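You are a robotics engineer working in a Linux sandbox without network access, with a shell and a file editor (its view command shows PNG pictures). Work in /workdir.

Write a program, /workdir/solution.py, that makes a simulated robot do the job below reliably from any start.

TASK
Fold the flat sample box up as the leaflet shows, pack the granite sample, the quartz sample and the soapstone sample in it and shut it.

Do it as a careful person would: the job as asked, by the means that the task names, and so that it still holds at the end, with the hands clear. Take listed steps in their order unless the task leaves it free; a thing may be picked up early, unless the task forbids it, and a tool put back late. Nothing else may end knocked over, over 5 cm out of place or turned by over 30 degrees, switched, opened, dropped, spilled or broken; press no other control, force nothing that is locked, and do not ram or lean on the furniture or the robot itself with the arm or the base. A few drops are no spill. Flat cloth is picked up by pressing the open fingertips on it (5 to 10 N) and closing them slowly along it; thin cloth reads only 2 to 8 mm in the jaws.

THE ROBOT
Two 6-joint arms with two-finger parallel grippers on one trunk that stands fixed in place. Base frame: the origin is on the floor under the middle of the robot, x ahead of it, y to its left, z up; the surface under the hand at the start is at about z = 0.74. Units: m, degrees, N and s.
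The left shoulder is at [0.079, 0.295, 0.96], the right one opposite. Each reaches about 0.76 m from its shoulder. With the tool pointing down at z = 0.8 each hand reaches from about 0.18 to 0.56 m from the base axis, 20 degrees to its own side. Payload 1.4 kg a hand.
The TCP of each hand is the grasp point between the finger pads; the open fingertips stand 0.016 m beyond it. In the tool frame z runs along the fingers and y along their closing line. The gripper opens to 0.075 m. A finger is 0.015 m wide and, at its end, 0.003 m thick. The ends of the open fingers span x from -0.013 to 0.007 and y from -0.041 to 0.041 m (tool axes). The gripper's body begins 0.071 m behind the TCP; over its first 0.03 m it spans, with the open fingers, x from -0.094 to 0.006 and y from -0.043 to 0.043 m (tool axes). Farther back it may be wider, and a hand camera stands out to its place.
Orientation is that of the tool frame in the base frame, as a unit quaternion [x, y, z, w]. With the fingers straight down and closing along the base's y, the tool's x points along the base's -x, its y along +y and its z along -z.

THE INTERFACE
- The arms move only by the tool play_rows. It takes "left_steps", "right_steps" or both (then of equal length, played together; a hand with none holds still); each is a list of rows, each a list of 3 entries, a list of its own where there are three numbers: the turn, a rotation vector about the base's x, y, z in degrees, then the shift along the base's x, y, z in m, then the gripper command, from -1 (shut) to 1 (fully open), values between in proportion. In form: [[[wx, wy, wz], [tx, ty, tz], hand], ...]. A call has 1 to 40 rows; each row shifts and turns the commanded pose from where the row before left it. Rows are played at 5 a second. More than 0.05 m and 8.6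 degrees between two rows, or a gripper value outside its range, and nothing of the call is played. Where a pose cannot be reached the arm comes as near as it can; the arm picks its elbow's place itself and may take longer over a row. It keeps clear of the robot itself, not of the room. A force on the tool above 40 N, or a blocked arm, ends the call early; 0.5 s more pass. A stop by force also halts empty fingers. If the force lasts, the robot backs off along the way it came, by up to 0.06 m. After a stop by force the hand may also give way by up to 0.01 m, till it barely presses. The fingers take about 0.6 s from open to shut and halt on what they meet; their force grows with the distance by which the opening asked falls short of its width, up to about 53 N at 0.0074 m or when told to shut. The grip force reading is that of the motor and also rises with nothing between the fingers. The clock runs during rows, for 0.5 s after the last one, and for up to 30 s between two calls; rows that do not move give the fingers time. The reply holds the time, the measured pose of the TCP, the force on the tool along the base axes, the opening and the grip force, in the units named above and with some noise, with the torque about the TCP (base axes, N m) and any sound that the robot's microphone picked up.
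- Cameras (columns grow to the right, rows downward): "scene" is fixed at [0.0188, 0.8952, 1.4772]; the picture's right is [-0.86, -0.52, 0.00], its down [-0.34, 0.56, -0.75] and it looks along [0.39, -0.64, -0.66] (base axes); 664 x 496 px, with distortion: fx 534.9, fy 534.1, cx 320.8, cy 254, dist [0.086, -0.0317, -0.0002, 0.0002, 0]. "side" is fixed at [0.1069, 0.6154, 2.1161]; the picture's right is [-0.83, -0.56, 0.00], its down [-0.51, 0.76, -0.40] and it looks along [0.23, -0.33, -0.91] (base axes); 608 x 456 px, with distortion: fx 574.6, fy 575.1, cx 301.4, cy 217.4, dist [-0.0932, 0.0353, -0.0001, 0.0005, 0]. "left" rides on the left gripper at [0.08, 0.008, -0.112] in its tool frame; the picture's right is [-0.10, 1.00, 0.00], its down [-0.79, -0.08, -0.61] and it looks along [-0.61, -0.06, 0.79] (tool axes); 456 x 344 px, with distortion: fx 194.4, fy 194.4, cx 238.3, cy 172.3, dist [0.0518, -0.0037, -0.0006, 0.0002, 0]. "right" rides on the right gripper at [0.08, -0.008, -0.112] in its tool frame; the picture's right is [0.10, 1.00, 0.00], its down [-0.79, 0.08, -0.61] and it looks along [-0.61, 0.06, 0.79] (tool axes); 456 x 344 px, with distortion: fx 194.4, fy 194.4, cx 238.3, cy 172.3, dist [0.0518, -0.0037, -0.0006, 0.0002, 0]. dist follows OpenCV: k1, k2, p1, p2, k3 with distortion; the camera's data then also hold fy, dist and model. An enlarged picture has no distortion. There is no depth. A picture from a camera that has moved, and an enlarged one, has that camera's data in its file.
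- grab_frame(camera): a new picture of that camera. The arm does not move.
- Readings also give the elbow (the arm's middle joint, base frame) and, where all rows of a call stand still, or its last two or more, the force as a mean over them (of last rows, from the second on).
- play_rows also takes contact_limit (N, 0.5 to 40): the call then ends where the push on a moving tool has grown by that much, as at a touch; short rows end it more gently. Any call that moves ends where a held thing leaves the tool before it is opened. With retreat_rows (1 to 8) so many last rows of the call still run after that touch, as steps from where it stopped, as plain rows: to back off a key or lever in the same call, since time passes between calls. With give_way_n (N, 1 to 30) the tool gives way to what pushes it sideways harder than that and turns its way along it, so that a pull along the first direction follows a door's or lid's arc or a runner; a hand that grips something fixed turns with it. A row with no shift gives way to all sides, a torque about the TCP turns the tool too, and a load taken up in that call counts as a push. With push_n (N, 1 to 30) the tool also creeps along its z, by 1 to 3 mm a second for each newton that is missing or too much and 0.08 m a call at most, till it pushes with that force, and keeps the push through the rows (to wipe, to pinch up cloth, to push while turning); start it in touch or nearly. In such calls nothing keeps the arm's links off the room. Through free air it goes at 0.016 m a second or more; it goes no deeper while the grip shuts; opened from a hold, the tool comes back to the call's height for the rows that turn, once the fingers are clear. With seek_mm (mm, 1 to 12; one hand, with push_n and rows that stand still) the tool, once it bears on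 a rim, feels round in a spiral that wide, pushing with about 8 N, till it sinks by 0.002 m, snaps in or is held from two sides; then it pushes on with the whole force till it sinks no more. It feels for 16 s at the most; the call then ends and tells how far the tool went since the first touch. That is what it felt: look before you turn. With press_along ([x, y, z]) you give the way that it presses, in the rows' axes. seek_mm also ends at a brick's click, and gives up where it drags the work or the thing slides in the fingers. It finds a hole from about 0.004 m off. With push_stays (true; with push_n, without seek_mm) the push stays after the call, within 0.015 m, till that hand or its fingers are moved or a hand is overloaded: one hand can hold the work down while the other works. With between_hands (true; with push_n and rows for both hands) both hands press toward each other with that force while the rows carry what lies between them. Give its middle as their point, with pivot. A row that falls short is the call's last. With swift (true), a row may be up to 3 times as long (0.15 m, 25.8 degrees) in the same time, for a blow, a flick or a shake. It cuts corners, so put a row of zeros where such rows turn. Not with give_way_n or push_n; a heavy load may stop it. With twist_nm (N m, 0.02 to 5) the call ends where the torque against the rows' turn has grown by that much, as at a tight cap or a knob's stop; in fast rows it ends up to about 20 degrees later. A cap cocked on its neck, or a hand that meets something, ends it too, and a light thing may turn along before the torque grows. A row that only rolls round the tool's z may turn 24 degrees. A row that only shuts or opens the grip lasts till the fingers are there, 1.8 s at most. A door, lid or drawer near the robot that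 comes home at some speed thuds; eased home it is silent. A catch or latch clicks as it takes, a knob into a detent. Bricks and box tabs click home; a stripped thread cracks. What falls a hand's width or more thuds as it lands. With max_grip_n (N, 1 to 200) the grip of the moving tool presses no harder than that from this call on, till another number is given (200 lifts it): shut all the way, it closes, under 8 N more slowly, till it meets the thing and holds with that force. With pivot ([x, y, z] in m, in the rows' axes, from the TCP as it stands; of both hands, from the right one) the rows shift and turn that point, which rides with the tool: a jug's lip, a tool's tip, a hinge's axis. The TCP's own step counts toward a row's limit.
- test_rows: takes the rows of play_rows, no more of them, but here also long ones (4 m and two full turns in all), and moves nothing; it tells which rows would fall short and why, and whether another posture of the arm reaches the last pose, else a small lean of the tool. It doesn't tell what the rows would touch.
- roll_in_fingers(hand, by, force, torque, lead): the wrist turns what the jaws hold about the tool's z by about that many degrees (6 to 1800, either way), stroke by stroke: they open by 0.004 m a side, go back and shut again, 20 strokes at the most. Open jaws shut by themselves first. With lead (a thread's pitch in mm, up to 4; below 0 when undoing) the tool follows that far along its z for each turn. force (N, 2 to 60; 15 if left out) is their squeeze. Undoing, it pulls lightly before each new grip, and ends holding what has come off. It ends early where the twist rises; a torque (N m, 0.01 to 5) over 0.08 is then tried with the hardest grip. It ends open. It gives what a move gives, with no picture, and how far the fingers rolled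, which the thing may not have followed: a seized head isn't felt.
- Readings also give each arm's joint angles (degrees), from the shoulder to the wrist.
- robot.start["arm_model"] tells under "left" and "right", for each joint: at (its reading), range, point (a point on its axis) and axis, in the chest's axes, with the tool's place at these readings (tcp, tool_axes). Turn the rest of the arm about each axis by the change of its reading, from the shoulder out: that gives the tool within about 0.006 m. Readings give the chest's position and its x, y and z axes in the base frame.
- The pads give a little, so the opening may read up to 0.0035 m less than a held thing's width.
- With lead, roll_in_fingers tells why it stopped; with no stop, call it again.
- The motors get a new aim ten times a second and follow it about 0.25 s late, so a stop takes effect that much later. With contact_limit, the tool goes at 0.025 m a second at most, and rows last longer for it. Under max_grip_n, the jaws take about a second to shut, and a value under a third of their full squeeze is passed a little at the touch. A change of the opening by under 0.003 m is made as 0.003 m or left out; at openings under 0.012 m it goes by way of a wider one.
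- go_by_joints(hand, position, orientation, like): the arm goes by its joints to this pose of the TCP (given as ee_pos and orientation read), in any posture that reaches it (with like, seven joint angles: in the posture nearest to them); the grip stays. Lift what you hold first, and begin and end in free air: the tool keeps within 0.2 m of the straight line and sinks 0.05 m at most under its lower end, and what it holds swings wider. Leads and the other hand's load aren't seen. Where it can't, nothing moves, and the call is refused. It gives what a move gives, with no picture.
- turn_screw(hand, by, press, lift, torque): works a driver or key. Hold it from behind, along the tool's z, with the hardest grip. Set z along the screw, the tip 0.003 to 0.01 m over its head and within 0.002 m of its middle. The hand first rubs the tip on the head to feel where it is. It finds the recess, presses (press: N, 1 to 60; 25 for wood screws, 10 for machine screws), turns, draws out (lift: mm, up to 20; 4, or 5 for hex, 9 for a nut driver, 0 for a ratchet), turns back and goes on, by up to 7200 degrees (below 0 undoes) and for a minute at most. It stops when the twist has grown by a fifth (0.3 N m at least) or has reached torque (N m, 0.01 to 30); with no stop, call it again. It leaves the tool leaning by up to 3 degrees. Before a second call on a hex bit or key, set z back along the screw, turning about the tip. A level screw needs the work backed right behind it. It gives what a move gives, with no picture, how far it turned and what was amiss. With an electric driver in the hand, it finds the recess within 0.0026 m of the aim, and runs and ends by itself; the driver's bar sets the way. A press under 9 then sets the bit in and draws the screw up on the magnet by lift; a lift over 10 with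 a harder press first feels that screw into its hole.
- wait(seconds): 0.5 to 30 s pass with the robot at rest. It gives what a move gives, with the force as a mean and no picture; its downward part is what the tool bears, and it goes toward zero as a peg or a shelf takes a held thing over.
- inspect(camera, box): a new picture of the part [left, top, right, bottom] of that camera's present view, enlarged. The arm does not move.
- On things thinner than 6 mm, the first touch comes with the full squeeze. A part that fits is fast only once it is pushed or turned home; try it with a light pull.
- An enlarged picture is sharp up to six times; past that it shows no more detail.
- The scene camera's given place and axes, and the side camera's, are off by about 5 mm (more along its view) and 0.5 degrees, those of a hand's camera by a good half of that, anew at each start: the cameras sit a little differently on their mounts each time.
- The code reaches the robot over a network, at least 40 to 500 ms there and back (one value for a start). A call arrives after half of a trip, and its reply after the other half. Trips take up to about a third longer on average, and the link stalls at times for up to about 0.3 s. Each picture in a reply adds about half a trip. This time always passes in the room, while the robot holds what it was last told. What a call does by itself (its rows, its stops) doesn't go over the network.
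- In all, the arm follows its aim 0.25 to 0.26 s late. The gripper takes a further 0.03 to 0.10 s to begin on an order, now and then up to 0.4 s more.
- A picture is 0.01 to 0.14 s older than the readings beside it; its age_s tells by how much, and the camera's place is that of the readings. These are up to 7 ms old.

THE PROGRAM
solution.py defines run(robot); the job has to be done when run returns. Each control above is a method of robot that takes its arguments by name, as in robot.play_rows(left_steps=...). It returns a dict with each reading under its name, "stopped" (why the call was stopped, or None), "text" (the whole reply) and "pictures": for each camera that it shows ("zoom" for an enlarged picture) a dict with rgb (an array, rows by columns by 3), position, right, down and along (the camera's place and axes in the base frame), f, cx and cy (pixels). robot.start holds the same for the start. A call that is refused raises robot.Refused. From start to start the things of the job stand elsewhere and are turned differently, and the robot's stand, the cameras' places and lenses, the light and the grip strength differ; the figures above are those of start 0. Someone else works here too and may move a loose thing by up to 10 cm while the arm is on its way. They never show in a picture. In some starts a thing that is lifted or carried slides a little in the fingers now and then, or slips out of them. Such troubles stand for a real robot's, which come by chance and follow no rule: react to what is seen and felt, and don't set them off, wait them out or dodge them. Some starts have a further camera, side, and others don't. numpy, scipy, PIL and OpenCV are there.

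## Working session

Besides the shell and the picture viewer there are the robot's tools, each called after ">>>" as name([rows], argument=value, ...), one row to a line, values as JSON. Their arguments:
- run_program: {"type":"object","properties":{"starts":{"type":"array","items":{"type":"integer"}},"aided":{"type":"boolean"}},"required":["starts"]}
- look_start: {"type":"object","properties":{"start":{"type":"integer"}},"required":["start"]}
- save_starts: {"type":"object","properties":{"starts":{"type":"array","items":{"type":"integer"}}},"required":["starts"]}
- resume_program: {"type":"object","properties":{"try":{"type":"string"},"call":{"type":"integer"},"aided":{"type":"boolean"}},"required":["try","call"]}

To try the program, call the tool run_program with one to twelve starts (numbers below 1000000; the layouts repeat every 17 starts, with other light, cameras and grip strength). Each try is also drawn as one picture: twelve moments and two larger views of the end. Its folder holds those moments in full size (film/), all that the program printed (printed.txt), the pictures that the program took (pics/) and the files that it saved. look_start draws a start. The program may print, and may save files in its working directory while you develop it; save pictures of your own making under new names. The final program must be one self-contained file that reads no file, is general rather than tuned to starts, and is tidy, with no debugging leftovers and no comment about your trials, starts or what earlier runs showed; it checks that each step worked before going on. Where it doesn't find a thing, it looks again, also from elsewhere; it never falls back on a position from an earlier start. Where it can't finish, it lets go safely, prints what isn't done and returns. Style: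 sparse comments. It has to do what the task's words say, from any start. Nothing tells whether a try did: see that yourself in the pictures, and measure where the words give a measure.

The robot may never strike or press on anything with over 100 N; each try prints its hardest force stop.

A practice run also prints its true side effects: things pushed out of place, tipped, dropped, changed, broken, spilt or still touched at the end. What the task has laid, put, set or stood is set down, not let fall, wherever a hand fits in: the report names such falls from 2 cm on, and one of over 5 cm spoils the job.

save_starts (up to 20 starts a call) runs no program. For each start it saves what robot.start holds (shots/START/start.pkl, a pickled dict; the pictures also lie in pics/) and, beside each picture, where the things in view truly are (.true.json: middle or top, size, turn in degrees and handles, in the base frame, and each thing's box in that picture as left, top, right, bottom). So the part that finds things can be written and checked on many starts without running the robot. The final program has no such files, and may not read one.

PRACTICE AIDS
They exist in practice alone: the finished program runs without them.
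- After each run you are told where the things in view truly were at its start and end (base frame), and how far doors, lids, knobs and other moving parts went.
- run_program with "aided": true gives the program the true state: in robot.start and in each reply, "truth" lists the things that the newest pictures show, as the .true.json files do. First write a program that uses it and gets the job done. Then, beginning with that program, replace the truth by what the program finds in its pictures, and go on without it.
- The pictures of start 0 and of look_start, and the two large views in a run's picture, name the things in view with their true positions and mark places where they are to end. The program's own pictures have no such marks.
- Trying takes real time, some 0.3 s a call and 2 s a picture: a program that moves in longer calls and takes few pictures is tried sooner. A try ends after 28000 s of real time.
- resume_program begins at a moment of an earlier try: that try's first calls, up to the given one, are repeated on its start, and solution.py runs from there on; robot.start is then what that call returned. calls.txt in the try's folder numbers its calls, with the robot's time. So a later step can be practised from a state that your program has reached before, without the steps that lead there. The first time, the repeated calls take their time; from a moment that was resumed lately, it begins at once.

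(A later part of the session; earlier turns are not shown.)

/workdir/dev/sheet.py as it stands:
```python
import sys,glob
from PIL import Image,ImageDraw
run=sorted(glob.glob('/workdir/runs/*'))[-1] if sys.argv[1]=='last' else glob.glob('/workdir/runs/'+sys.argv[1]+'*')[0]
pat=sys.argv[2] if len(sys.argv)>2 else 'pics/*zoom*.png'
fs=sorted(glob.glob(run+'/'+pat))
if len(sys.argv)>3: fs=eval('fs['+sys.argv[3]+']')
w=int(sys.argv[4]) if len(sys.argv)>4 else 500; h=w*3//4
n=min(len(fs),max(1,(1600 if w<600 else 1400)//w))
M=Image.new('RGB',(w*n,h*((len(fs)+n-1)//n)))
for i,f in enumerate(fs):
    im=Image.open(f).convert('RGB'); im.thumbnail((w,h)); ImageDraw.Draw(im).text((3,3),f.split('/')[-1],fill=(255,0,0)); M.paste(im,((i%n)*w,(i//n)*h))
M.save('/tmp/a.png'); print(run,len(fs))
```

```bash
cd /workdir; sed 's/np.float64//g' $(ls -d runs/* | tail -1)/log.txt;  python3 dev/sheet.py last 'pics/*zoom*.png' '-6:' 400
```

```text
   #203 play_rows   {'right hand out of reach, approached as far as the arm can': "row 2 (row 2: the arm would meet the robot's body; short by 0.004 m and 0.0 degrees)"}
   #204 play_rows   {'right hand out of reach, approached as far as the arm can': "row 1 (row 1: the arm would meet the robot's body; short by 0.016 m and 1.0 degrees)"}
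   #205 play_rows   {'right hand out of reach, approached as far as the arm can': "row 1 (row 1: the arm would meet the robot's body; short by 0.015 m and 1.0 degrees)"}
   #206 play_rows   {'right hand out of reach, approached as far as the arm can': "row 1 (row 1: the arm would meet the robot's body; short by 0.015 m and 1.0 degrees)"}
   #207 play_rows   {'right hand out of reach, approached as far as the arm can': "row 1 (row 1: the arm would meet the robot's body; short by 0.016 m and 1.0 degrees)"}
   #208 play_rows   {'right hand out of reach, approached as far as the arm can': "row 1 (row 1: the arm would meet the robot's body; short by 0.019 m and 1.0 degrees)"}
   #209 play_rows   {'right hand out of reach, approached as far as the arm can': "row 1 (row 1: the arm would meet the robot's body; short by 0.02 m and 1.0 degrees)"}
   #210 play_rows   {'right hand out of reach, approached as far as the arm can': "row 1 (row 1: the arm would meet the robot's body; short by 0.02 m and 1.0 degrees)"}
   #211 play_rows   {'right hand out of reach, approached as far as the arm can': "row 1 (row 1: the arm would meet the robot's body; short by 0.008 m and 0.0 degrees)"}
41/11 0 miss [-37.4 32.0 27.9] gap 0.0/0.0 sq 43 extra [0.0 0.0 0.0] front=27 top=1 inner=1
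not ok
   #212 play_rows   {'right hand out of reach, approached as far as the arm can': "row 1 (row 1: the arm would meet the robot's body; short by 0.008 m and 1.0 degrees)"}
41/11 2 miss [-37.3 41.8 39.5] gap 0.0/0.0 sq 42 extra [-1.5 -1.1 2.4] front=27 top=1 inner=1
not ok
   #213 play_rows   {'right hand out of reach, approached as far as the arm can': "row 1 (row 1: the arm would meet the robot's body; short by 0.007 m and 0.0 degrees)"}
62/15 0 miss [-37.3 54.4 49.5] gap 0.0/0.0 sq 43 extra [-1.3 -1.1 2.4] front=27 top=1 inner=1
not ok
   #214 play_rows   {'right hand out of reach, approached as far as the arm can': "row 1 (row 1: the arm would meet the robot's body; short by 0.008 m and 0.0 degrees)"}
62/15 2 miss [-37.0 69.7 57.7] gap 0.0/0.0 sq 42 extra [-1.3 -1.0 2.5] front=27 top=1 inner=1
not ok
   #215 play_rows   {'right hand out of reach, approached as far as the arm can': "row 1 (row 1: the arm would meet the robot's body; short by 0.006 m and 0.0 degrees)"}
85/20 0 miss [-36.0 79.6 59.6] gap 0.0/0.0 sq 42 extra [-1.4 -0.7 2.6] front=27 top=1 inner=1
not ok
85/20 2 miss [8.1 -29.7 -21.4] gap 0.0/0.0 sq 43 extra [-1.7 0.1 2.5] front=34
85/20 4 miss [7.1 -14.5 -9.5] gap 0.0/0.0 sq 42 extra [-1.2 -1.3 1.5] front=34
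 #218 tips [-60.1 -65.4 95.5] [-60.1 -65.4 95.5] gap 0.0 sq 42 F [-1 -13 -2] | front=34 left=82 lfe=92 lbe=88 right=86 rfe=93 rbe=87 [358 227 741] -21.0 0
89/32 0 miss [7.3 0.2 6.2] gap 7.9/8.3 sq 0 extra [-0.6 -2.0 0.8] front=34
90/46 0 miss [4.4 11.2 14.0] gap 25.5/25.8 sq 0 extra [-0.2 -2.2 1.5] front=34
 #221 tips [-57.5 -94.1 60.7] [-57.4 -68.6 61.9] gap 25.5 sq 0 F [-0 9 -0] | front=34 left=82 lfe=92 lbe=88 right=86 rfe=93 rbe=87 [358 227 741] -21.0 0
90/66 0 miss [2.4 8.7 10.1] gap 34.5/34.2 sq 0 extra [0.0 -1.6 2.6] front=34
90/66 2 miss [2.1 7.9 9.4] gap 42.3/41.8 sq 0 extra [0.1 -1.0 2.8] front=34
90/90 0 miss [1.1 7.9 9.6] gap 45.2/44.7 sq 0 extra [0.1 -0.7 2.9] front=34
90/90 2 miss [1.0 9.8 11.6] gap 48.4/47.7 sq 0 extra [0.1 -0.5 3.0] front=34
 #226 tips [-54.2 -101.3 28.4] [-53.8 -53.9 38.2] gap 48.4 sq 0 F [1 6 -0] | front=34 left=82 lfe=92 lbe=88 right=86 rfe=93 rbe=87 [358 227 741] -21.0 0
90/112 0 miss [1.2 8.6 7.7] gap 45.2/44.6 sq 0 extra [0.0 -0.3 3.0] front=34
90/112 2 miss [2.0 9.0 7.7] gap 39.3/39.0 sq 0 extra [0.0 -0.0 3.0] front=34
 #229 tips [-55.1 -93.2 25.1] [-54.8 -54.2 29.3] gap 39.3 sq 0 F [-0 -10 1] | front=34 left=82 lfe=92 lbe=88 right=86 rfe=93 rbe=87 [358 227 741] -21.0 0
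90/135 0 miss [1.6 -2.0 3.5] gap 36.3/35.2 sq 0 extra [0.1 0.2 3.0] front=34
90/135 2 miss [1.6 -5.8 -0.2] gap 30.3/30.4 sq 0 extra [0.1 -0.1 3.0] front=34
 #232 tips [-54.6 -76.1 24.6] [-54.6 -45.8 25.9] gap 30.3 sq 0 F [-0 -9 1] | front=34 left=81 lfe=98 lbe=88 right=86 rfe=93 rbe=87 [358 227 741] -21.0 0
90/170 0 miss [0.3 -2.7 -1.9] gap 23.4/23.1 sq 0 extra [0.2 -0.5 3.0] front=34
90/170 2 miss [-1.2 -0.0 -7.9] gap 13.5/13.9 sq 0 extra [0.2 -0.6 2.8] front=34
 #235 tips [-51.9 -81.8 20.5] [-51.8 -68.3 20.5] gap 13.5 sq 0 F [-1 11 -1] | front=34 left=81 lfe=92 lbe=88 right=86 rfe=93 rbe=87 [358 227 741] -21.0 0
== checkpoint rolled call 235 t 412.2 | front=34 left=81 lfe=92 lbe=88 right=86 rfe=93 rbe=87
/workdir/runs/036_start5 6
```

View /tmp/a.png

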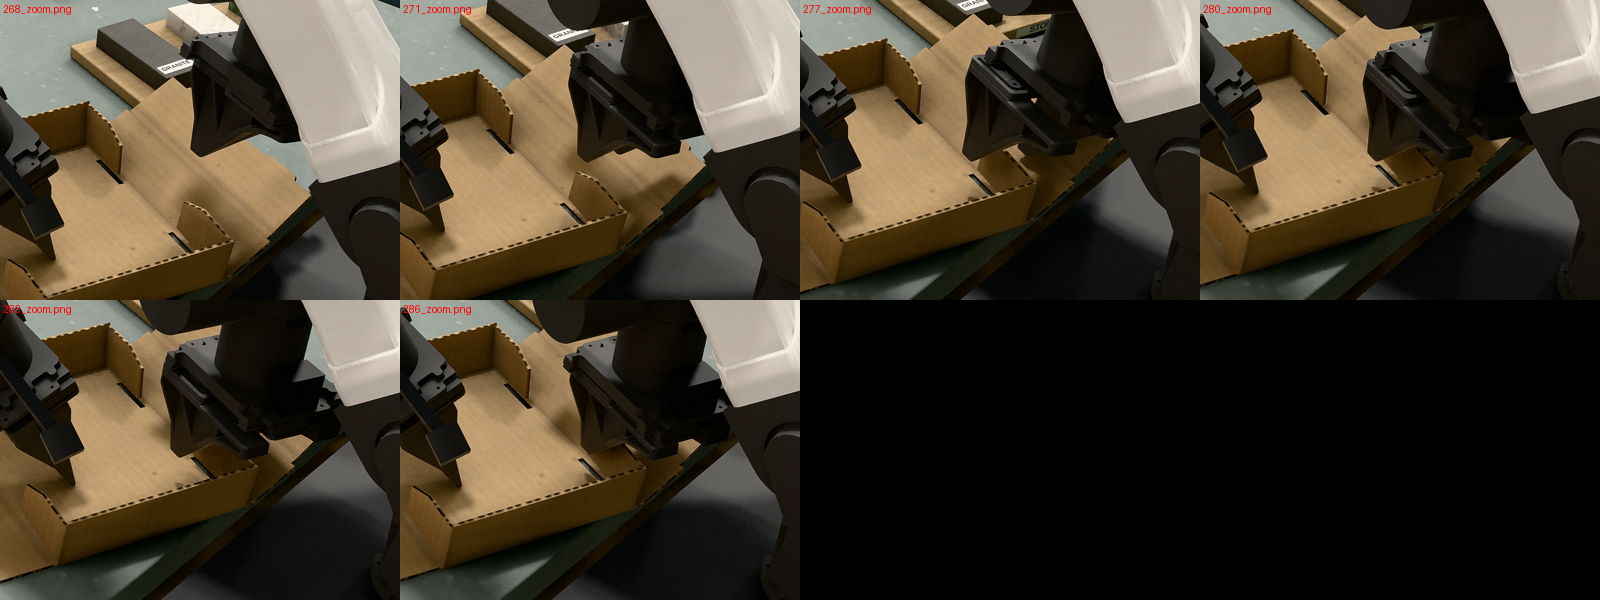

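```bash
cd /workdir; ls; wc -l src/* dev/*; cat mk.sh; ls /tmp/*.py; ls runs | tail -5
```

```text
__pycache__
dev
mk.sh
pics
runs
shots
solution.py
src
start0
    74 src/a_geom.py
   133 src/b_arm.py
   120 src/c_card.py
    83 src/d_vision.py
   180 src/e_world.py
   156 src/f_motion.py
    72 src/g_plan.py
   200 dev/cal.pkl
    10 dev/env.py
    21 dev/env2.py
    16 dev/lib0.py
    80 dev/lib1.py
    31 dev/lib2.py
    97 dev/lib3.py
    28 dev/lib4.py
    12 dev/sheet.py
   161 dev/tools.py
    43 dev/wrap.py
  1517 total
#!/bin/bash
cd /workdir; (for f in src/*.py; do cat $f; echo; echo; done; cat dev/wrap.py dev/tools.py -) > solution.py; python3 -m py_compile solution.py
/tmp/body.py
/tmp/curl.py
/tmp/front.py
/tmp/front2.py
/tmp/g.py
/tmp/pre.py
/tmp/study.py
/tmp/study2.py
/tmp/t.py
/tmp/top.py
032_start5
033_start5
034_start5
035_start5
036_start5
```

```bash
cd /workdir; cat src/a_geom.py src/b_arm.py src/c_card.py
```

```text
"""Fold the flat sample box, pack the three stone samples and shut it."""
import itertools

import cv2
import numpy as np
from scipy.spatial.distance import cdist
from scipy.spatial.transform import Rotation

X, Y, Z = np.eye(3)
TABLE = 0.74
SIDE = {'left': -1, 'right': 1}
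OTHER = {'left': 'right', 'right': 'left'}


class Trouble(Exception):
    pass


def unit(v):
    v = np.asarray(v, float)
    return v / np.linalg.norm(v, axis=-1, keepdims=True)


def norm(v):
    return np.linalg.norm(v, axis=-1)


def sin(deg):
    return np.sin(np.radians(deg))


def cos(deg):
    return np.cos(np.radians(deg))


def wrap(deg, period=360):
    return (deg + period / 2) % period - period / 2


def rexp(v):
    x, y, z = v
    a = max(np.sqrt(x * x + y * y + z * z), 1e-9)
    K = np.array([[0, -z, y], [z, 0, -x], [-y, x, 0]]) / a
    return np.eye(3) + np.sin(a) * K + (1 - np.cos(a)) * K @ K


def rlog(R):
    return Rotation.from_matrix(R).as_rotvec()


def rot(axis, deg):
    return rexp(unit(axis) * np.radians(deg))


def frame(z, y):
    z = unit(z)
    y = unit(y - z * (y @ z))
    return np.c_[np.cross(y, z), y, z]


def grid(*axes):
    return np.array(list(itertools.product(*axes)), float)


def inside(poly, P):
    a, b = poly, np.roll(poly, -1, 0)
    x, y = P[:, :1], P[:, 1:2]
    cut = a[:, 0] + (b[:, 0] - a[:, 0]) * (y - a[:, 1]) / (b[:, 1] - a[:, 1] + 1e-12)
    return (((a[:, 1] > y) != (b[:, 1] > y)) & (x < cut)).sum(1) % 2 == 1


DOWN = frame(-Z, Y)


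# ---------------------------------------------------------------- arm model

SERVO = np.array([80., 80., 80., 10., 10., 10.])                # N m / rad
GEAR = np.radians([.12, .12, .12, .5, .5, .5])                  # rad / N m, unseen by the motors
PLAY = np.radians([.2, .04, .02, .05, .1, .05])
FRICTION = np.radians([.25, .78, .55, .43, .42, .41])
TIP = 0.016


def hand_blocks(opening):
    """Convex blocks of the gripper in the tool frame, eight corners each."""
    def block(*levels):
        return np.vstack([grid(xs, ys, [z]) for z, xs, ys in levels]) / 1000
    g = opening * 500
    blocks = []
    for s in (1, -1):
        end = (16, (-7, 7), (s * g, s * (g + 3)))
        waist = (-12, (-30, 7), (s * g, s * (g + 7)))
        root = (-58, (-80, 7), (s * g, s * (g + 23)))
        rack = [(z, (-95, 7), (s * (g - 42), s * (g + 24))) for z in (-58, -72)]
        blocks += [block(end, waist), block(waist, root), block(*rack)]
    blocks.append(block(*[(z, (-94, 7), (-48, 48)) for z in (-71, -90)]))
    blocks.append(block(*[(z, (-74, -14), (-30, 30)) for z in (-90, -195)]))
    blocks.append(block((-92, (-14, 102), (-26, 26)), (-140, (-14, 102), (-26, 26))))
    return blocks


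def finger_distance(Q, opening):
    """Rough distance of points in the tool frame from the fingers."""
    x, y, z = Q.T
    width, thickness = (np.interp(z, (-.058, -.012, TIP), size) for size in ((.08, .03, .007), (.023, .007, .003)))
    y = abs(y) - opening / 2
    return np.max([z - TIP, -.06 - z, x - .007, .7 * (-x - width), y - thickness, -y], 0)


def cloud(blocks, spacing=.03):
    points = []
    for b in blocks:
        sizes = [norm(b[4] - b[0]), norm(b[6] - b[4]), norm(b[5] - b[4])]
        w = grid(*[np.linspace(0, 1, int(s / spacing) + 2) for s in sizes])
        w = w[((w == 0) | (w == 1)).any(1)]
        points.append(np.where(grid(*[(0, 1)] * 3)[None], w[:, None], 1 - w[:, None]).prod(2) @ b)
    return np.vstack(points)


SHUT_CLOUD = cloud(hand_blocks(0))
CLOUD_SPREAD = (cloud(hand_blocks(.05)) - SHUT_CLOUD) / .05


class Arm:
    """Base turn, three pitch joints, wrist yaw and roll."""
    HOME = np.radians([0, 0, 90, 0, 90, 0])

    def __init__(self, start, hand):
        model = start['arm_model'][hand]
        self.joints = [i for i, a in enumerate(model['axis']) if norm(a) > .5]
        chest, origin = np.array(start['chest axes']).T, np.array(start['chest position'])
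        self.limits = np.radians(model['range'])[self.joints]
        self.zero = np.radians(model['at'])[self.joints]
        self.points = np.array(model['point'])[self.joints] @ chest.T + origin
        self.axes = unit(np.array(model['axis'])[self.joints]) @ chest.T
        self.p0, self.R0 = chest @ model['tcp'] + origin, chest @ np.array(model['tool_axes']).T
        p, R, P, A = self.chain(self.HOME)
        p[1] = P[:, 1] = P[0, 1]
        self.zero, self.p0, self.R0, self.points, self.axes = self.HOME, p, np.round(R), P, np.round(A)
        self.wrist = self.R0.T @ (np.array([P[4, 0], P[0, 1], P[3, 2]]) - p)
        fore = P[3] - P[2]
        self.lengths = P[2, 2] - P[1, 2], norm(fore), P[4, 0] - P[3, 0]
        self.kink = np.arctan2(fore[2], fore[0])

    def chain(self, q):
        R, t, P, A = np.eye(3), np.zeros(3), [], []
        for p, a, d in zip(self.points, self.axes, q - self.zero):
            P.append(R @ p + t)
            A.append(R @ a)
            Q = rexp(a * d)
            t, R = R @ (p - Q @ p) + t, R @ Q
        return R @ self.p0 + t, R @ self.R0, np.array(P), np.array(A)

    def fk(self, q):
        return self.chain(q)[:2]

    def ik(self, p, R):
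        """Joint angles and the margin (degrees) to the nearest limit, negative when out of reach."""
        l1, l2, l3 = self.lengths
        W, z = p + R @ self.wrist, R[:, 2]
        d = W - self.points[0]
        r = unit([d[0], d[1], 0])
        yaw = np.arcsin(np.clip(z[1] * r[0] - z[0] * r[1], -1, 1))
        pitch = (np.arctan2(-z[2], z @ r) + np.pi / 2) % (2 * np.pi) - np.pi / 2
        a = d @ r - (self.points[1, 0] - self.points[0, 0]) - l3 * np.cos(pitch)
        b = W[2] - self.points[1, 2] + l3 * np.sin(pitch)
        c = (a * a + b * b - l1 * l1 - l2 * l2) / (2 * l1 * l2)
        elbow = np.arccos(np.clip(c, -1, 1))
        q2 = np.arctan2(a, b) - np.arctan2(l2 * np.sin(elbow), l1 + l2 * np.cos(elbow))
        q3 = elbow + self.kink
        n = r * np.sin(pitch) + Z * np.cos(pitch)
        roll = np.arctan2(n @ R[:, 1], -n @ R[:, 0])
        q = np.array([np.arctan2(r[1], r[0]) * self.axes[0, 2], q2, q3, pitch - q2 - q3 + np.pi / 2,
                      np.pi / 2 + yaw * self.axes[4, 2], roll * self.axes[5, 0]])
        margin = np.degrees(min((q - self.limits[:, 0]).min(), (self.limits[:, 1] - q).min(), (elbow - .25) / 2))
        return q, margin if c < 1 else min(margin, 100 * (.92 - c))

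    def torque(self, q, pushes):
        """Joint torques for forces that the tool puts on the world, each at a point of the tool."""
        p, R, P, A = self.chain(q)
        return sum(((np.cross(p + R @ at - P, force) * A).sum(1) for at, force in pushes), np.zeros(6))

    def sag(self, q):
        p, R, P, A = self.chain(q)
        W = p + R @ self.wrist
        centres = np.array([P[0], (P[1] + P[2]) / 2, (P[2] + P[3]) / 2, (P[3] + P[4]) / 2, W, W + R @ [.01, 0, .07]])
        weights = np.array([0, 6, 10, 4.5, 4, 7.5])
        moments = np.cumsum((centres * weights[:, None])[::-1], 0)[::-1] - P * np.cumsum(weights[::-1])[::-1, None]
        return GEAR * (moments[:, 0] * A[:, 1] - moments[:, 1] * A[:, 0])

    def link_blocks(self, q):
        p, R, P, A = self.chain(q)
        W = p + R @ self.wrist
        blocks = []
        for a, b, across, r in ((P[1], P[2], A[1], .045), (P[2], P[3], A[1], .042), (P[3], P[4], A[1], .036),
                                (W, W + A[4] * .09, A[1], .034)):
            e = frame(b - a, across)
            blocks.append(np.vstack([c + grid((-r, r), (-r, r), [0]) @ e.T for c in (a, b)]))
        return blocks

    def link_balls(self, q):
        p, R, P, A = self.chain(q)
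        W, base = p + R @ self.wrist, np.r_[P[0, :2], .9]
        links = ((base, P[1], .06, 2), (P[1], P[2], .05, 6), (P[2], P[3], .045, 6), (P[3], P[4], .04, 3),
                 (W, W + A[4] * .07, .038, 3))
        return (np.vstack([np.linspace(a, b, n) for a, b, _, n in links]),
                np.concatenate([np.full(n, r) for _, _, r, n in links]))
# ---------------------------------------------------------------- the blank
# Box frame: u to the right, v toward the lid, origin under the middle of the floor panel.

THICK = 0.003


def cut_pattern():
    def both(half):
        return half + [(-u, v) for u, v in half[::-1]]
    panels = {
        'floor': ('', (0, 0), (1, 0), both([(96.2, -81.5), (96.2, 81.5)])),
        'front': ('floor', (0, -81.5), (-1, 0), both([(97.7, -125.3), (97.7, -87), (96.2, -81.5)])),
        'top': ('front', (0, -125.3), (-1, 0), both([(93.5, -131.3), (93.5, -125.3)])),
        'inner': ('top', (0, -131.3), (-1, 0),
                  both([(35.5, -173), (38.6, -176), (68.2, -176), (71.3, -173), (90.3, -173), (93.5, -131.3)])),
        'back': ('floor', (0, 81.5), (1, 0), both([(96.2, 81.5), (96.2, 125)])),
        'lid': ('back', (0, 125), (1, 0), both([(92.4, 125), (92.4, 277)])),
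        'flap': ('lid', (0, 277), (1, 0), both([(87.3, 277), (75, 311)]))}
    for name, s in SIDE.items():
        for part, parent, pivot, axis, outline in (
                ('', 'floor', (96.2, 0), (0, -s), [(96.2, -78.6), (139, -78.6), (139, 78.6), (96.2, 78.6)]),
                (' front ear', name, (118.5, -78.6), (-1, 0),
                 [(100, -134.3), (127, -134.3), (137, -115), (137, -78.6), (100, -78.6)]),
                (' back ear', name, (118.5, 78.6), (1, 0),
                 [(99.8, 78.6), (137, 78.6), (137, 108), (127, 127.7), (99.8, 127.7)]),
                (' wing', 'lid', (92.4, 205), (0, -s),
                 [(92.4, 130.8), (99.5, 132.3), (105, 135.9), (112, 143.3), (119.4, 154.5), (126.4, 168),
                  (126.4, 256), (92.4, 270)])):
            panels[name + part] = parent, (s * pivot[0], pivot[1]), axis, [(s * u, v) for u, v in outline][::s]
    names = list(panels)
    parent, pivot, axis, outline = zip(*panels.values())
    return (names, [names.index(p) if p else -1 for p in parent], np.c_[np.array(pivot) / 1000, np.zeros(len(names))],
            np.c_[np.array(axis), np.zeros(len(names))], [np.array(o) / 1000 for o in outline])


NAMES, PARENT, PIVOT, AXIS, OUTLINE = cut_pattern()
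PANEL = {name: i for i, name in enumerate(NAMES)}
SLOTS = [np.array([(s * 34.5, -78), (s * 34.5, -73), (s * 71.7, -73), (s * 71.7, -78)][::s]) / 1000 for s in (1, -1)]
LOW, HIGH = (np.array([np.r_[end(o, 0), 0] for o in OUTLINE]) for end in (np.min, np.max))
CARRIED_BY = np.eye(len(NAMES))
for _i in range(1, len(NAMES)):
    CARRIED_BY[_i] += CARRIED_BY[PARENT[_i]]


def rim_pieces(length=.011):
    """Short pieces of all panel borders: panel, middle, outward normal, half length, hinge (0 for a cut edge)."""
    pieces = []
    for i, outline in enumerate(OUTLINE):
        for poly in [outline] + (SLOTS if i == 0 else []):
            for a, b in zip(poly, np.roll(poly, -1, 0)):
                span = norm(b - a)
                n, t = round(span / length), (b - a) / span
                for k in range(n):
                    p, out = a + (b - a) * (k + .5) / n, np.array([t[1], -t[0]])
                    mates = [max(i, j) for j in range(len(NAMES)) if (PARENT[j] == i or PARENT[i] == j)
                             and inside(OUTLINE[j], (p + out * .0005)[None])[0]]
                    pieces.append((i, np.r_[p, 0], np.r_[out, 0], .4 * span / n, max(mates, default=0)))
    return [np.array(column) for column in zip(*pieces)]


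RIM_PANEL, RIM_POINT, RIM_NORMAL, RIM_HALF, RIM_HINGE = rim_pieces()


class Box:
    """The card in one state: position (3), tilt (2), yaw and the fold angles, in radians."""

    def __init__(self, state):
        self.state = np.array(state)
        self.p, self.yaw = self.state[:3], np.degrees(state[5])
        self.R = rexp([state[3], state[4], 0]) @ rexp(Z * state[5])
        self.u, self.v, self.up = self.R.T
        self.angle = dict(zip(NAMES[1:], np.degrees(state[6:])))
        Rs, ts = [self.R], [self.p + self.up * THICK / 2]
        for i in range(1, len(NAMES)):
            R, Q = Rs[PARENT[i]], rexp(AXIS[i] * state[5 + i])
            Rs.append(R @ Q)
            ts.append(ts[PARENT[i]] + R @ (PIVOT[i] - Q @ PIVOT[i]))
        self.Rs, self.ts = np.array(Rs), np.array(ts)
        self.pivots = np.einsum('nij,nj->ni', self.Rs, PIVOT) + self.ts
        self.axes = np.einsum('nij,nj->ni', self.Rs, AXIS)

    def at(self, u, v, z=0.):
        return self.p + self.R @ [u, v, z]

    def on(self, name, u, v, z=0.):
        """A point of the flat pattern as its panel now stands."""
        return self.Rs[PANEL[name]] @ [u, v, z] + self.ts[PANEL[name]]

    def hinge(self, name):
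        """Middle and axis of a crease, and the way its panel points when flat."""
        i = PANEL[name]
        return self.pivots[i], self.axes[i], np.cross(self.Rs[PARENT[i]][:, 2], self.axes[i])

    def folded(self, angles):
        state = self.state.copy()
        for name, deg in angles.items():
            state[5 + PANEL[name]] = np.radians(deg)
        return Box(state)

    def rim(self):
        return np.einsum('nij,nj->ni', self.Rs[RIM_PANEL], RIM_POINT) + self.ts[RIM_PANEL]

    def depth(self, eye, rays):
        """Distance along unit rays to the first panel that they meet."""
        nearest = np.full(len(rays), np.inf)
        for R, t, outline in zip(self.Rs, self.ts, OUTLINE):
            e, d = (eye - t) @ R, rays @ R
            s = (np.sign(e[2]) * THICK / 2 - e[2]) / (d[:, 2] + 1e-12)
            flat = e[:2] + d[:, :2] * s[:, None]
            k = np.flatnonzero((s > 0) & (s < nearest) & (flat > outline.min(0)).all(1) & (flat < outline.max(0)).all(1))
            k = k[inside(outline, flat[k])]
            nearest[k] = s[k]
        return nearest

    def distance(self, P, skip=()):
        """Distances from the points to the card."""
        keep = [i for i, name in enumerate(NAMES) if name not in skip]
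        Q = (P - self.ts[keep, None]) @ self.Rs[keep]
        beside = np.maximum(np.maximum(LOW[keep, None] - Q, Q - HIGH[keep, None]), 0)
        return np.sqrt((beside ** 2).sum(2).min(0)) - THICK / 2
```

```bash
cd /workdir; cat src/d_vision.py src/e_world.py
```

```text
# ---------------------------------------------------------------- pictures

class View:
    """An undistorted picture with its pinhole camera."""

    def __init__(self, picture):
        self.f, self.centre = picture['f'], np.array([picture['cx'], picture['cy']])
        self.p = np.array(picture['position'], float)
        self.R = Rotation.from_matrix(np.c_[picture['right'], picture['down'], picture['along']]).as_matrix()
        rgb = np.ascontiguousarray(picture['rgb'][..., :3])
        self.size = np.array(rgb.shape[1::-1])
        self.blind = np.zeros(rgb.shape[:2], np.uint8)
        if picture.get('dist') is not None:
            K = np.array([[self.f, 0, self.centre[0]], [0, self.f, self.centre[1]], [0, 0, 1]])
            lens = K.copy()
            lens[1, 1] = picture.get('fy', self.f)
            maps = cv2.initUndistortRectifyMap(lens, np.array(picture['dist']), None, K, tuple(self.size), cv2.CV_32FC1)
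            rgb = cv2.remap(rgb, *maps, cv2.INTER_CUBIC, borderMode=cv2.BORDER_REPLICATE)
            self.blind = cv2.remap(self.blind, *maps, cv2.INTER_NEAREST, borderValue=1)
        self.rgb = rgb
        soft = cv2.GaussianBlur(rgb.astype(np.float32), (0, 0), .6)
        self.light = np.log(soft.mean(2) + 25)
        self.warmth = (soft[..., 0] - soft[..., 2]) / (soft.sum(2) + 120)

    def project(self, P):
        Q = (P - self.p) @ self.R
        return Q[..., :2] / np.maximum(Q[..., 2:], .01) * self.f + self.centre

    def rays(self, uv):
        return unit(np.c_[(uv - self.centre) / self.f, np.ones(len(uv))]) @ self.R.T

    def sample(self, image, uv):
        flat = uv.reshape(len(uv), -1, 2).astype(np.float32)
        values = cv2.remap(image, flat, None, cv2.INTER_LINEAR, borderMode=cv2.BORDER_REPLICATE)
        return values.reshape(uv.shape[:-1] + image.shape[2:])

    def sees(self, P):
        uv = self.project(P)
        ok = ((P - self.p) @ self.R[:, 2] > .03) & (uv > 3).all(-1) & (uv < self.size - 4).all(-1)
        i = np.clip(uv, 0, self.size - 1).astype(int)
        return ok & (self.blind[i[..., 1], i[..., 0]] == 0)

    def cover(self, blocks, pad):
        for block in blocks:
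            depth = (block - self.p) @ self.R[:, 2]
            if depth.max() > .02:
                hull = cv2.convexHull(np.clip(self.project(block), -9000, 9000).astype(np.int32))
                cv2.fillConvexPoly(self.blind, hull, 1)
                cv2.polylines(self.blind, [hull], True, 1, int(2 * pad * self.f / max(depth.mean(), .1)) + 1)

    def across(self, P, along, outward):
        """Picture normals of edges, and how a shift of their points shows along those."""
        uv = self.project(P)
        t = unit(self.project(P + along * 1e-4) - uv + 1e-9)
        n = np.c_[t[:, 1], -t[:, 0]]
        Q = (P - self.p) @ self.R
        gain = np.c_[n, -(n * Q[:, :2]).sum(1) / Q[:, 2]] @ self.R.T * (self.f / Q[:, 2:])
        flip = np.where((gain * outward).sum(1) < 0, -1, 1)[:, None]
        return uv, n * flip, gain * flip


def peaks(response, offsets, reach):
    """Best peak of each row near offset zero: its place and strength."""
    j = (response[:, 1:-1] * np.exp(-.5 * (offsets[1:-1] / reach[:, None]) ** 2)).argmax(1) + 1
    i = np.arange(len(j))
    a, b, c = response[i, j - 1], response[i, j], response[i, j + 1]
    fine = np.clip((a - c) / np.minimum(a - 2 * b + c, -1e-6), -1, 1) / 2
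    return offsets[j] + fine * (offsets[1] - offsets[0]), b


def finger_outline(hand, opening):
    """Silhouette of the gripper as its own camera sees it: points, directions, outward normals."""
    g, k = opening * 500, -SIDE[hand]
    lines = [((-.45, -k * 22, -71.5), (-.45, -k * 6, -71.5), (0, 0, 1))]
    for s in (1, -1):
        lines += [((-14.75, s * g, 4), (-37.1, s * g, -30), (-1, 0, 1)),
                  ((7, s * (g + 1.44), 12), (7, s * (g + 4.86), -6), (0, s, 0)),
                  ((7, s * (g + 7.77), -18), (7, s * (g + 17.84), -42), (0, s, 0)),
                  ((4.25, s * (g + 1.2), 16), (4.25, s * (g + 1.8), 16), (0, 0, 1))]
    a, b, n = np.repeat(np.array(lines), 5, 0).transpose(1, 0, 2)
    return (a + (b - a) * np.tile(np.linspace(0, 1, 5), len(lines))[:, None]) / 1000, unit(b - a), n


# ---------------------------------------------------------------- estimation

class World:
    """Kalman estimate of the arms' and cameras' errors together with the state of the box."""
    SLOT = {'left': 0, 'right': 15, 'scene': 30, 'side': 36}
    BOX = 42
    JITTER = np.r_[[.0008] * 3, np.radians([.2] * 3)]

    def __init__(self, arms, postures):
        self.arms = arms
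        self.x = np.zeros(self.BOX + 5 + len(NAMES))
        arm = np.r_[np.radians([.7, 1, 1.3, 3, 1.8, 1.8]), [.006] * 3, [.0035] * 3, np.radians([.3] * 3)]
        fixed = np.r_[[.007] * 3, np.radians([.5] * 3)]
        root = np.diag(np.r_[arm, arm, fixed, fixed, np.full(5 + len(NAMES), 1e-4)])
        for hand, q in postures.items():
            k = self.SLOT[hand]
            p, _, P, A = arms[hand].chain(q)
            root[k + 6:k + 9, k:k + 6] = -np.cross(A, p - P).T * arm[:6]
        self.cov = root @ root.T
        self.x[self.BOX + 2] = TABLE

    @property
    def box(self):
        return Box(self.x[self.BOX:])

    def loosen(self, index, sigma, value=None):
        i = self.BOX + index
        if value is not None:
            self.x[i] = value
            self.cov[i, :] = self.cov[:, i] = 0
        self.cov[i, i] += sigma ** 2

    def disturb(self, shift=.006, yaw=3.):
        for i, sigma in ((0, shift), (1, shift), (5, np.radians(yaw))):
            self.loosen(i, sigma)

    def expect(self, name, deg, sigma):
        self.loosen(5 + PANEL[name], np.radians(sigma), np.radians(deg))

    def put(self, p, yaw, shift=.01, turn=3.):
        for i, (value, sigma) in enumerate(zip([p[0], p[1], TABLE, 0, 0, np.radians(yaw)],
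                                               [shift, shift, 1e-4, 1e-4, 1e-4, np.radians(turn)])):
            self.loosen(i, sigma, value)

    def tool(self, hand, q, x=None):
        """True pose of the tool, from joint angles that already allow for sag and play."""
        e = (self.x if x is None else x)[self.SLOT[hand]:]
        p, R = self.arms[hand].fk(q + e[:6])
        return p + e[6:9], R

    def joints(self, hand, p, R):
        e = self.x[self.SLOT[hand]:]
        q, margin = self.arms[hand].ik(p - e[6:9], R)
        return q - e[:6], margin - np.degrees(abs(e[3]))

    def camera(self, view, x):
        e = x[self.SLOT[view.name]:]
        p, R = view.mount
        if view.name not in SIDE:
            return p + e[:3], rexp(e[3:6]) @ R
        tp, tR = self.tool(view.name, view.postures[view.name][0], x)
        return tp + tR @ (p + e[9:12]), tR @ rexp(e[12:15]) @ R

    def aim(self, view):
        """Give the view its estimated camera pose and mask the arms out."""
        view.p, view.R = self.camera(view, self.x)
        for hand, (q, opening) in view.postures.items():
            p, R = self.tool(hand, q)
            own = hand == view.name
            view.cover([b @ R.T + p for b in hand_blocks(opening)[:7 if own else 9]], .003 if own else .008)
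            if not own:
                view.cover(self.arms[hand].link_blocks(q), .012)
        return view

    def sensitivity(self, view):
        G = np.zeros((6, len(self.x)))
        p, R = self.camera(view, self.x)
        k = self.SLOT[view.name]
        for i in range(k, k + (15 if view.name in SIDE else 6)):
            x = self.x.copy()
            x[i] += 1e-5
            p1, R1 = self.camera(view, x)
            G[:, i] = np.r_[p1 - p, rlog(R1 @ R.T)] / 1e-5
        return G

    def fit_mount(self, view, opening):
        """Find the hand camera on its mount from the outline of the fingers in a mean picture."""
        P, along, out = finger_outline(view.name, opening)
        k = slice(self.SLOT[view.name] + 9, self.SLOT[view.name] + 15)
        prior, e = np.linalg.inv(self.cov[k, k]), self.x[k].copy()
        for reach in (14, 10, 6, 3, 2):
            view.p, view.R = view.mount[0] + e[:3], rexp(e[3:]) @ view.mount[1]
            uv, n, gain = view.across(P, along, out)
            s = np.arange(-reach - 1, reach + 1.1, .5)
            f = np.exp(view.sample(view.light, uv[:, None] + s[:, None] * n[:, None]))
            off, strength = peaks(f[:, 4:] - f[:, :-4], s[2:-2], np.full(len(P), 2. * reach))
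            J, d = -np.c_[gain, np.cross(P - view.p, gain)], np.zeros(6)
            for scale in (reach, reach / 2, reach / 3, reach / 3):
                w = (strength > 12) / (1 + ((off - J @ d) / scale) ** 2) ** 2 / 4
                info = J.T @ (J * w[:, None])
                d = np.linalg.solve(info + prior, J.T @ (w * off) - prior @ (e - self.x[k]))
            e += d
        if w.mean() > .1:
            self.x[k], self.cov[k, k] = e, np.linalg.inv(info + prior)

    def fit(self, views, stages=(2.5, 1.6, .9, .45, .2, .05)):
        """Pull the estimate onto the card's edges in the views; tells the share of edges found."""
        n = len(self.x)
        cov = np.zeros((n + 6 * len(views),) * 2)
        cov[:n, :n] = self.cov
        cov[n:, n:] = np.diag(np.concatenate([self.JITTER ** 2 * (1 if v.name in SIDE else .01) for v in views]))
        start = np.r_[self.x, np.zeros(6 * len(views))]
        prior, y = np.linalg.inv(cov), start.copy()
        gains = [self.sensitivity(v) for v in views]
        for stage in stages:
            box, rows = Box(y[self.BOX:n]), []
            for k, (view, G) in enumerate(zip(views, gains)):
                jitter = slice(n + 6 * k, n + 6 * k + 6)
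                p, R = self.camera(view, y)
                view.p, view.R = p + y[jitter][:3], rexp(y[jitter][3:]) @ R
                edges = Edges(view, box)
                J = np.zeros((len(edges.P), len(y)))
                J[:, :n], J[:, jitter] = edges.by_camera @ G, edges.by_camera
                J[:, self.BOX:n] = edges.by_box
                reach = stage * np.sqrt(((J @ cov) * J).sum(1)) + 2.5 * edges.sigma
                rows.append((J, reach, edges.sigma, *edges.search(reach)))
            J, reach, sigma, off, found = (np.concatenate(c) for c in zip(*rows))
            d = np.zeros(len(y))
            for share in (.8, .5, .3, .2, .2):
                w = found / (1 + ((off - J @ d) / np.maximum(share * reach, 1.5 * sigma)) ** 2) ** 2
                info = J.T @ (J * (w / (4 * sigma ** 2))[:, None])
                d = np.linalg.solve(info + prior, J.T @ (w * off / (4 * sigma ** 2)) - prior @ (y - start))
            y += d
        self.x, self.cov = y[:n], np.linalg.inv(info + prior)[:n, :n]
        self.cov = (self.cov + self.cov.T) / 2
        return (w > .4).sum() / max(len(w), 1)


class Edges:
    """The pieces of the card's rim that a view should show."""

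    def __init__(self, view, box):
        R = box.Rs[RIM_PANEL]
        P, out = box.rim(), np.einsum('nij,nj->ni', R, RIM_NORMAL)
        ray = unit(P - view.p)
        face = R[:, :, 2] * -np.sign((R[:, :, 2] * ray).sum(1))[:, None]
        P = P + face * THICK / 2
        along = np.cross(out, face)
        ok = view.sees(P) & ((RIM_HINGE == 0) | (abs(box.state[5 + RIM_HINGE]) > .5)) & (abs((along * ray).sum(1)) < .95)
        ok[ok] = box.depth(view.p, unit(P[ok] - view.p)) > norm(P[ok] - view.p) - .004
        self.view, self.index = view, np.flatnonzero(ok)
        self.P, out, face, along = P[ok], out[ok], face[ok], along[ok]
        self.uv, self.n, gain = view.across(self.P, along, out)
        self.half = view.project(self.P + along * RIM_HALF[ok, None]) - self.uv
        self.cut = np.maximum(-(gain * face).sum(1) * THICK, 0) * (RIM_HINGE[ok] == 0)
        scale = norm(gain)
        self.free = np.isinf(box.depth(view.p, view.rays(self.uv + self.n * (self.cut + .0035 * scale)[:, None])))
        self.sigma = np.hypot(.35, scale * np.where(RIM_HINGE[ok] == 0, .0005, .001))
        self.by_camera = -np.c_[gain, np.cross(self.P - view.p, gain)]
        turns = (np.cross(self.P[:, None] - box.pivots, gain[:, None]) * box.axes).sum(2) * CARRIED_BY[RIM_PANEL[ok]]
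        self.by_box = np.c_[gain, np.cross(self.P - box.p, gain), turns[:, 1:]]

    def response(self, span):
        s = np.arange(-span - 1.5, span + 1.6, .5)
        uv = (self.uv[:, None, None] + s[:, None, None] * self.n[:, None, None]
              + np.linspace(-1, 1, 4)[:, None] * self.half[:, None, None])
        warmth, light = (self.view.sample(image, uv).mean(2) for image in (self.view.warmth, self.view.light))
        clear = self.view.sample(self.view.blind, uv[:, 3:-3, 0]) == 0
        dw, dl = warmth[:, :-6] - warmth[:, 6:], light[:, :-6] - light[:, 6:]
        inner = np.where(self.cut[:, None] > 1, dl, abs(dl)) / .12
        return s[3:-3], np.where(self.free[:, None], dw / .04, inner) * clear

    def search(self, reach):
        if not len(reach):
            return reach, reach
        offsets, response = self.response(np.ceil(min(reach.max(), 80)))
        off, strength = peaks(response * (abs(offsets) < reach[:, None] + 1), offsets, reach)
        return off, (strength > 1) * 1.
```

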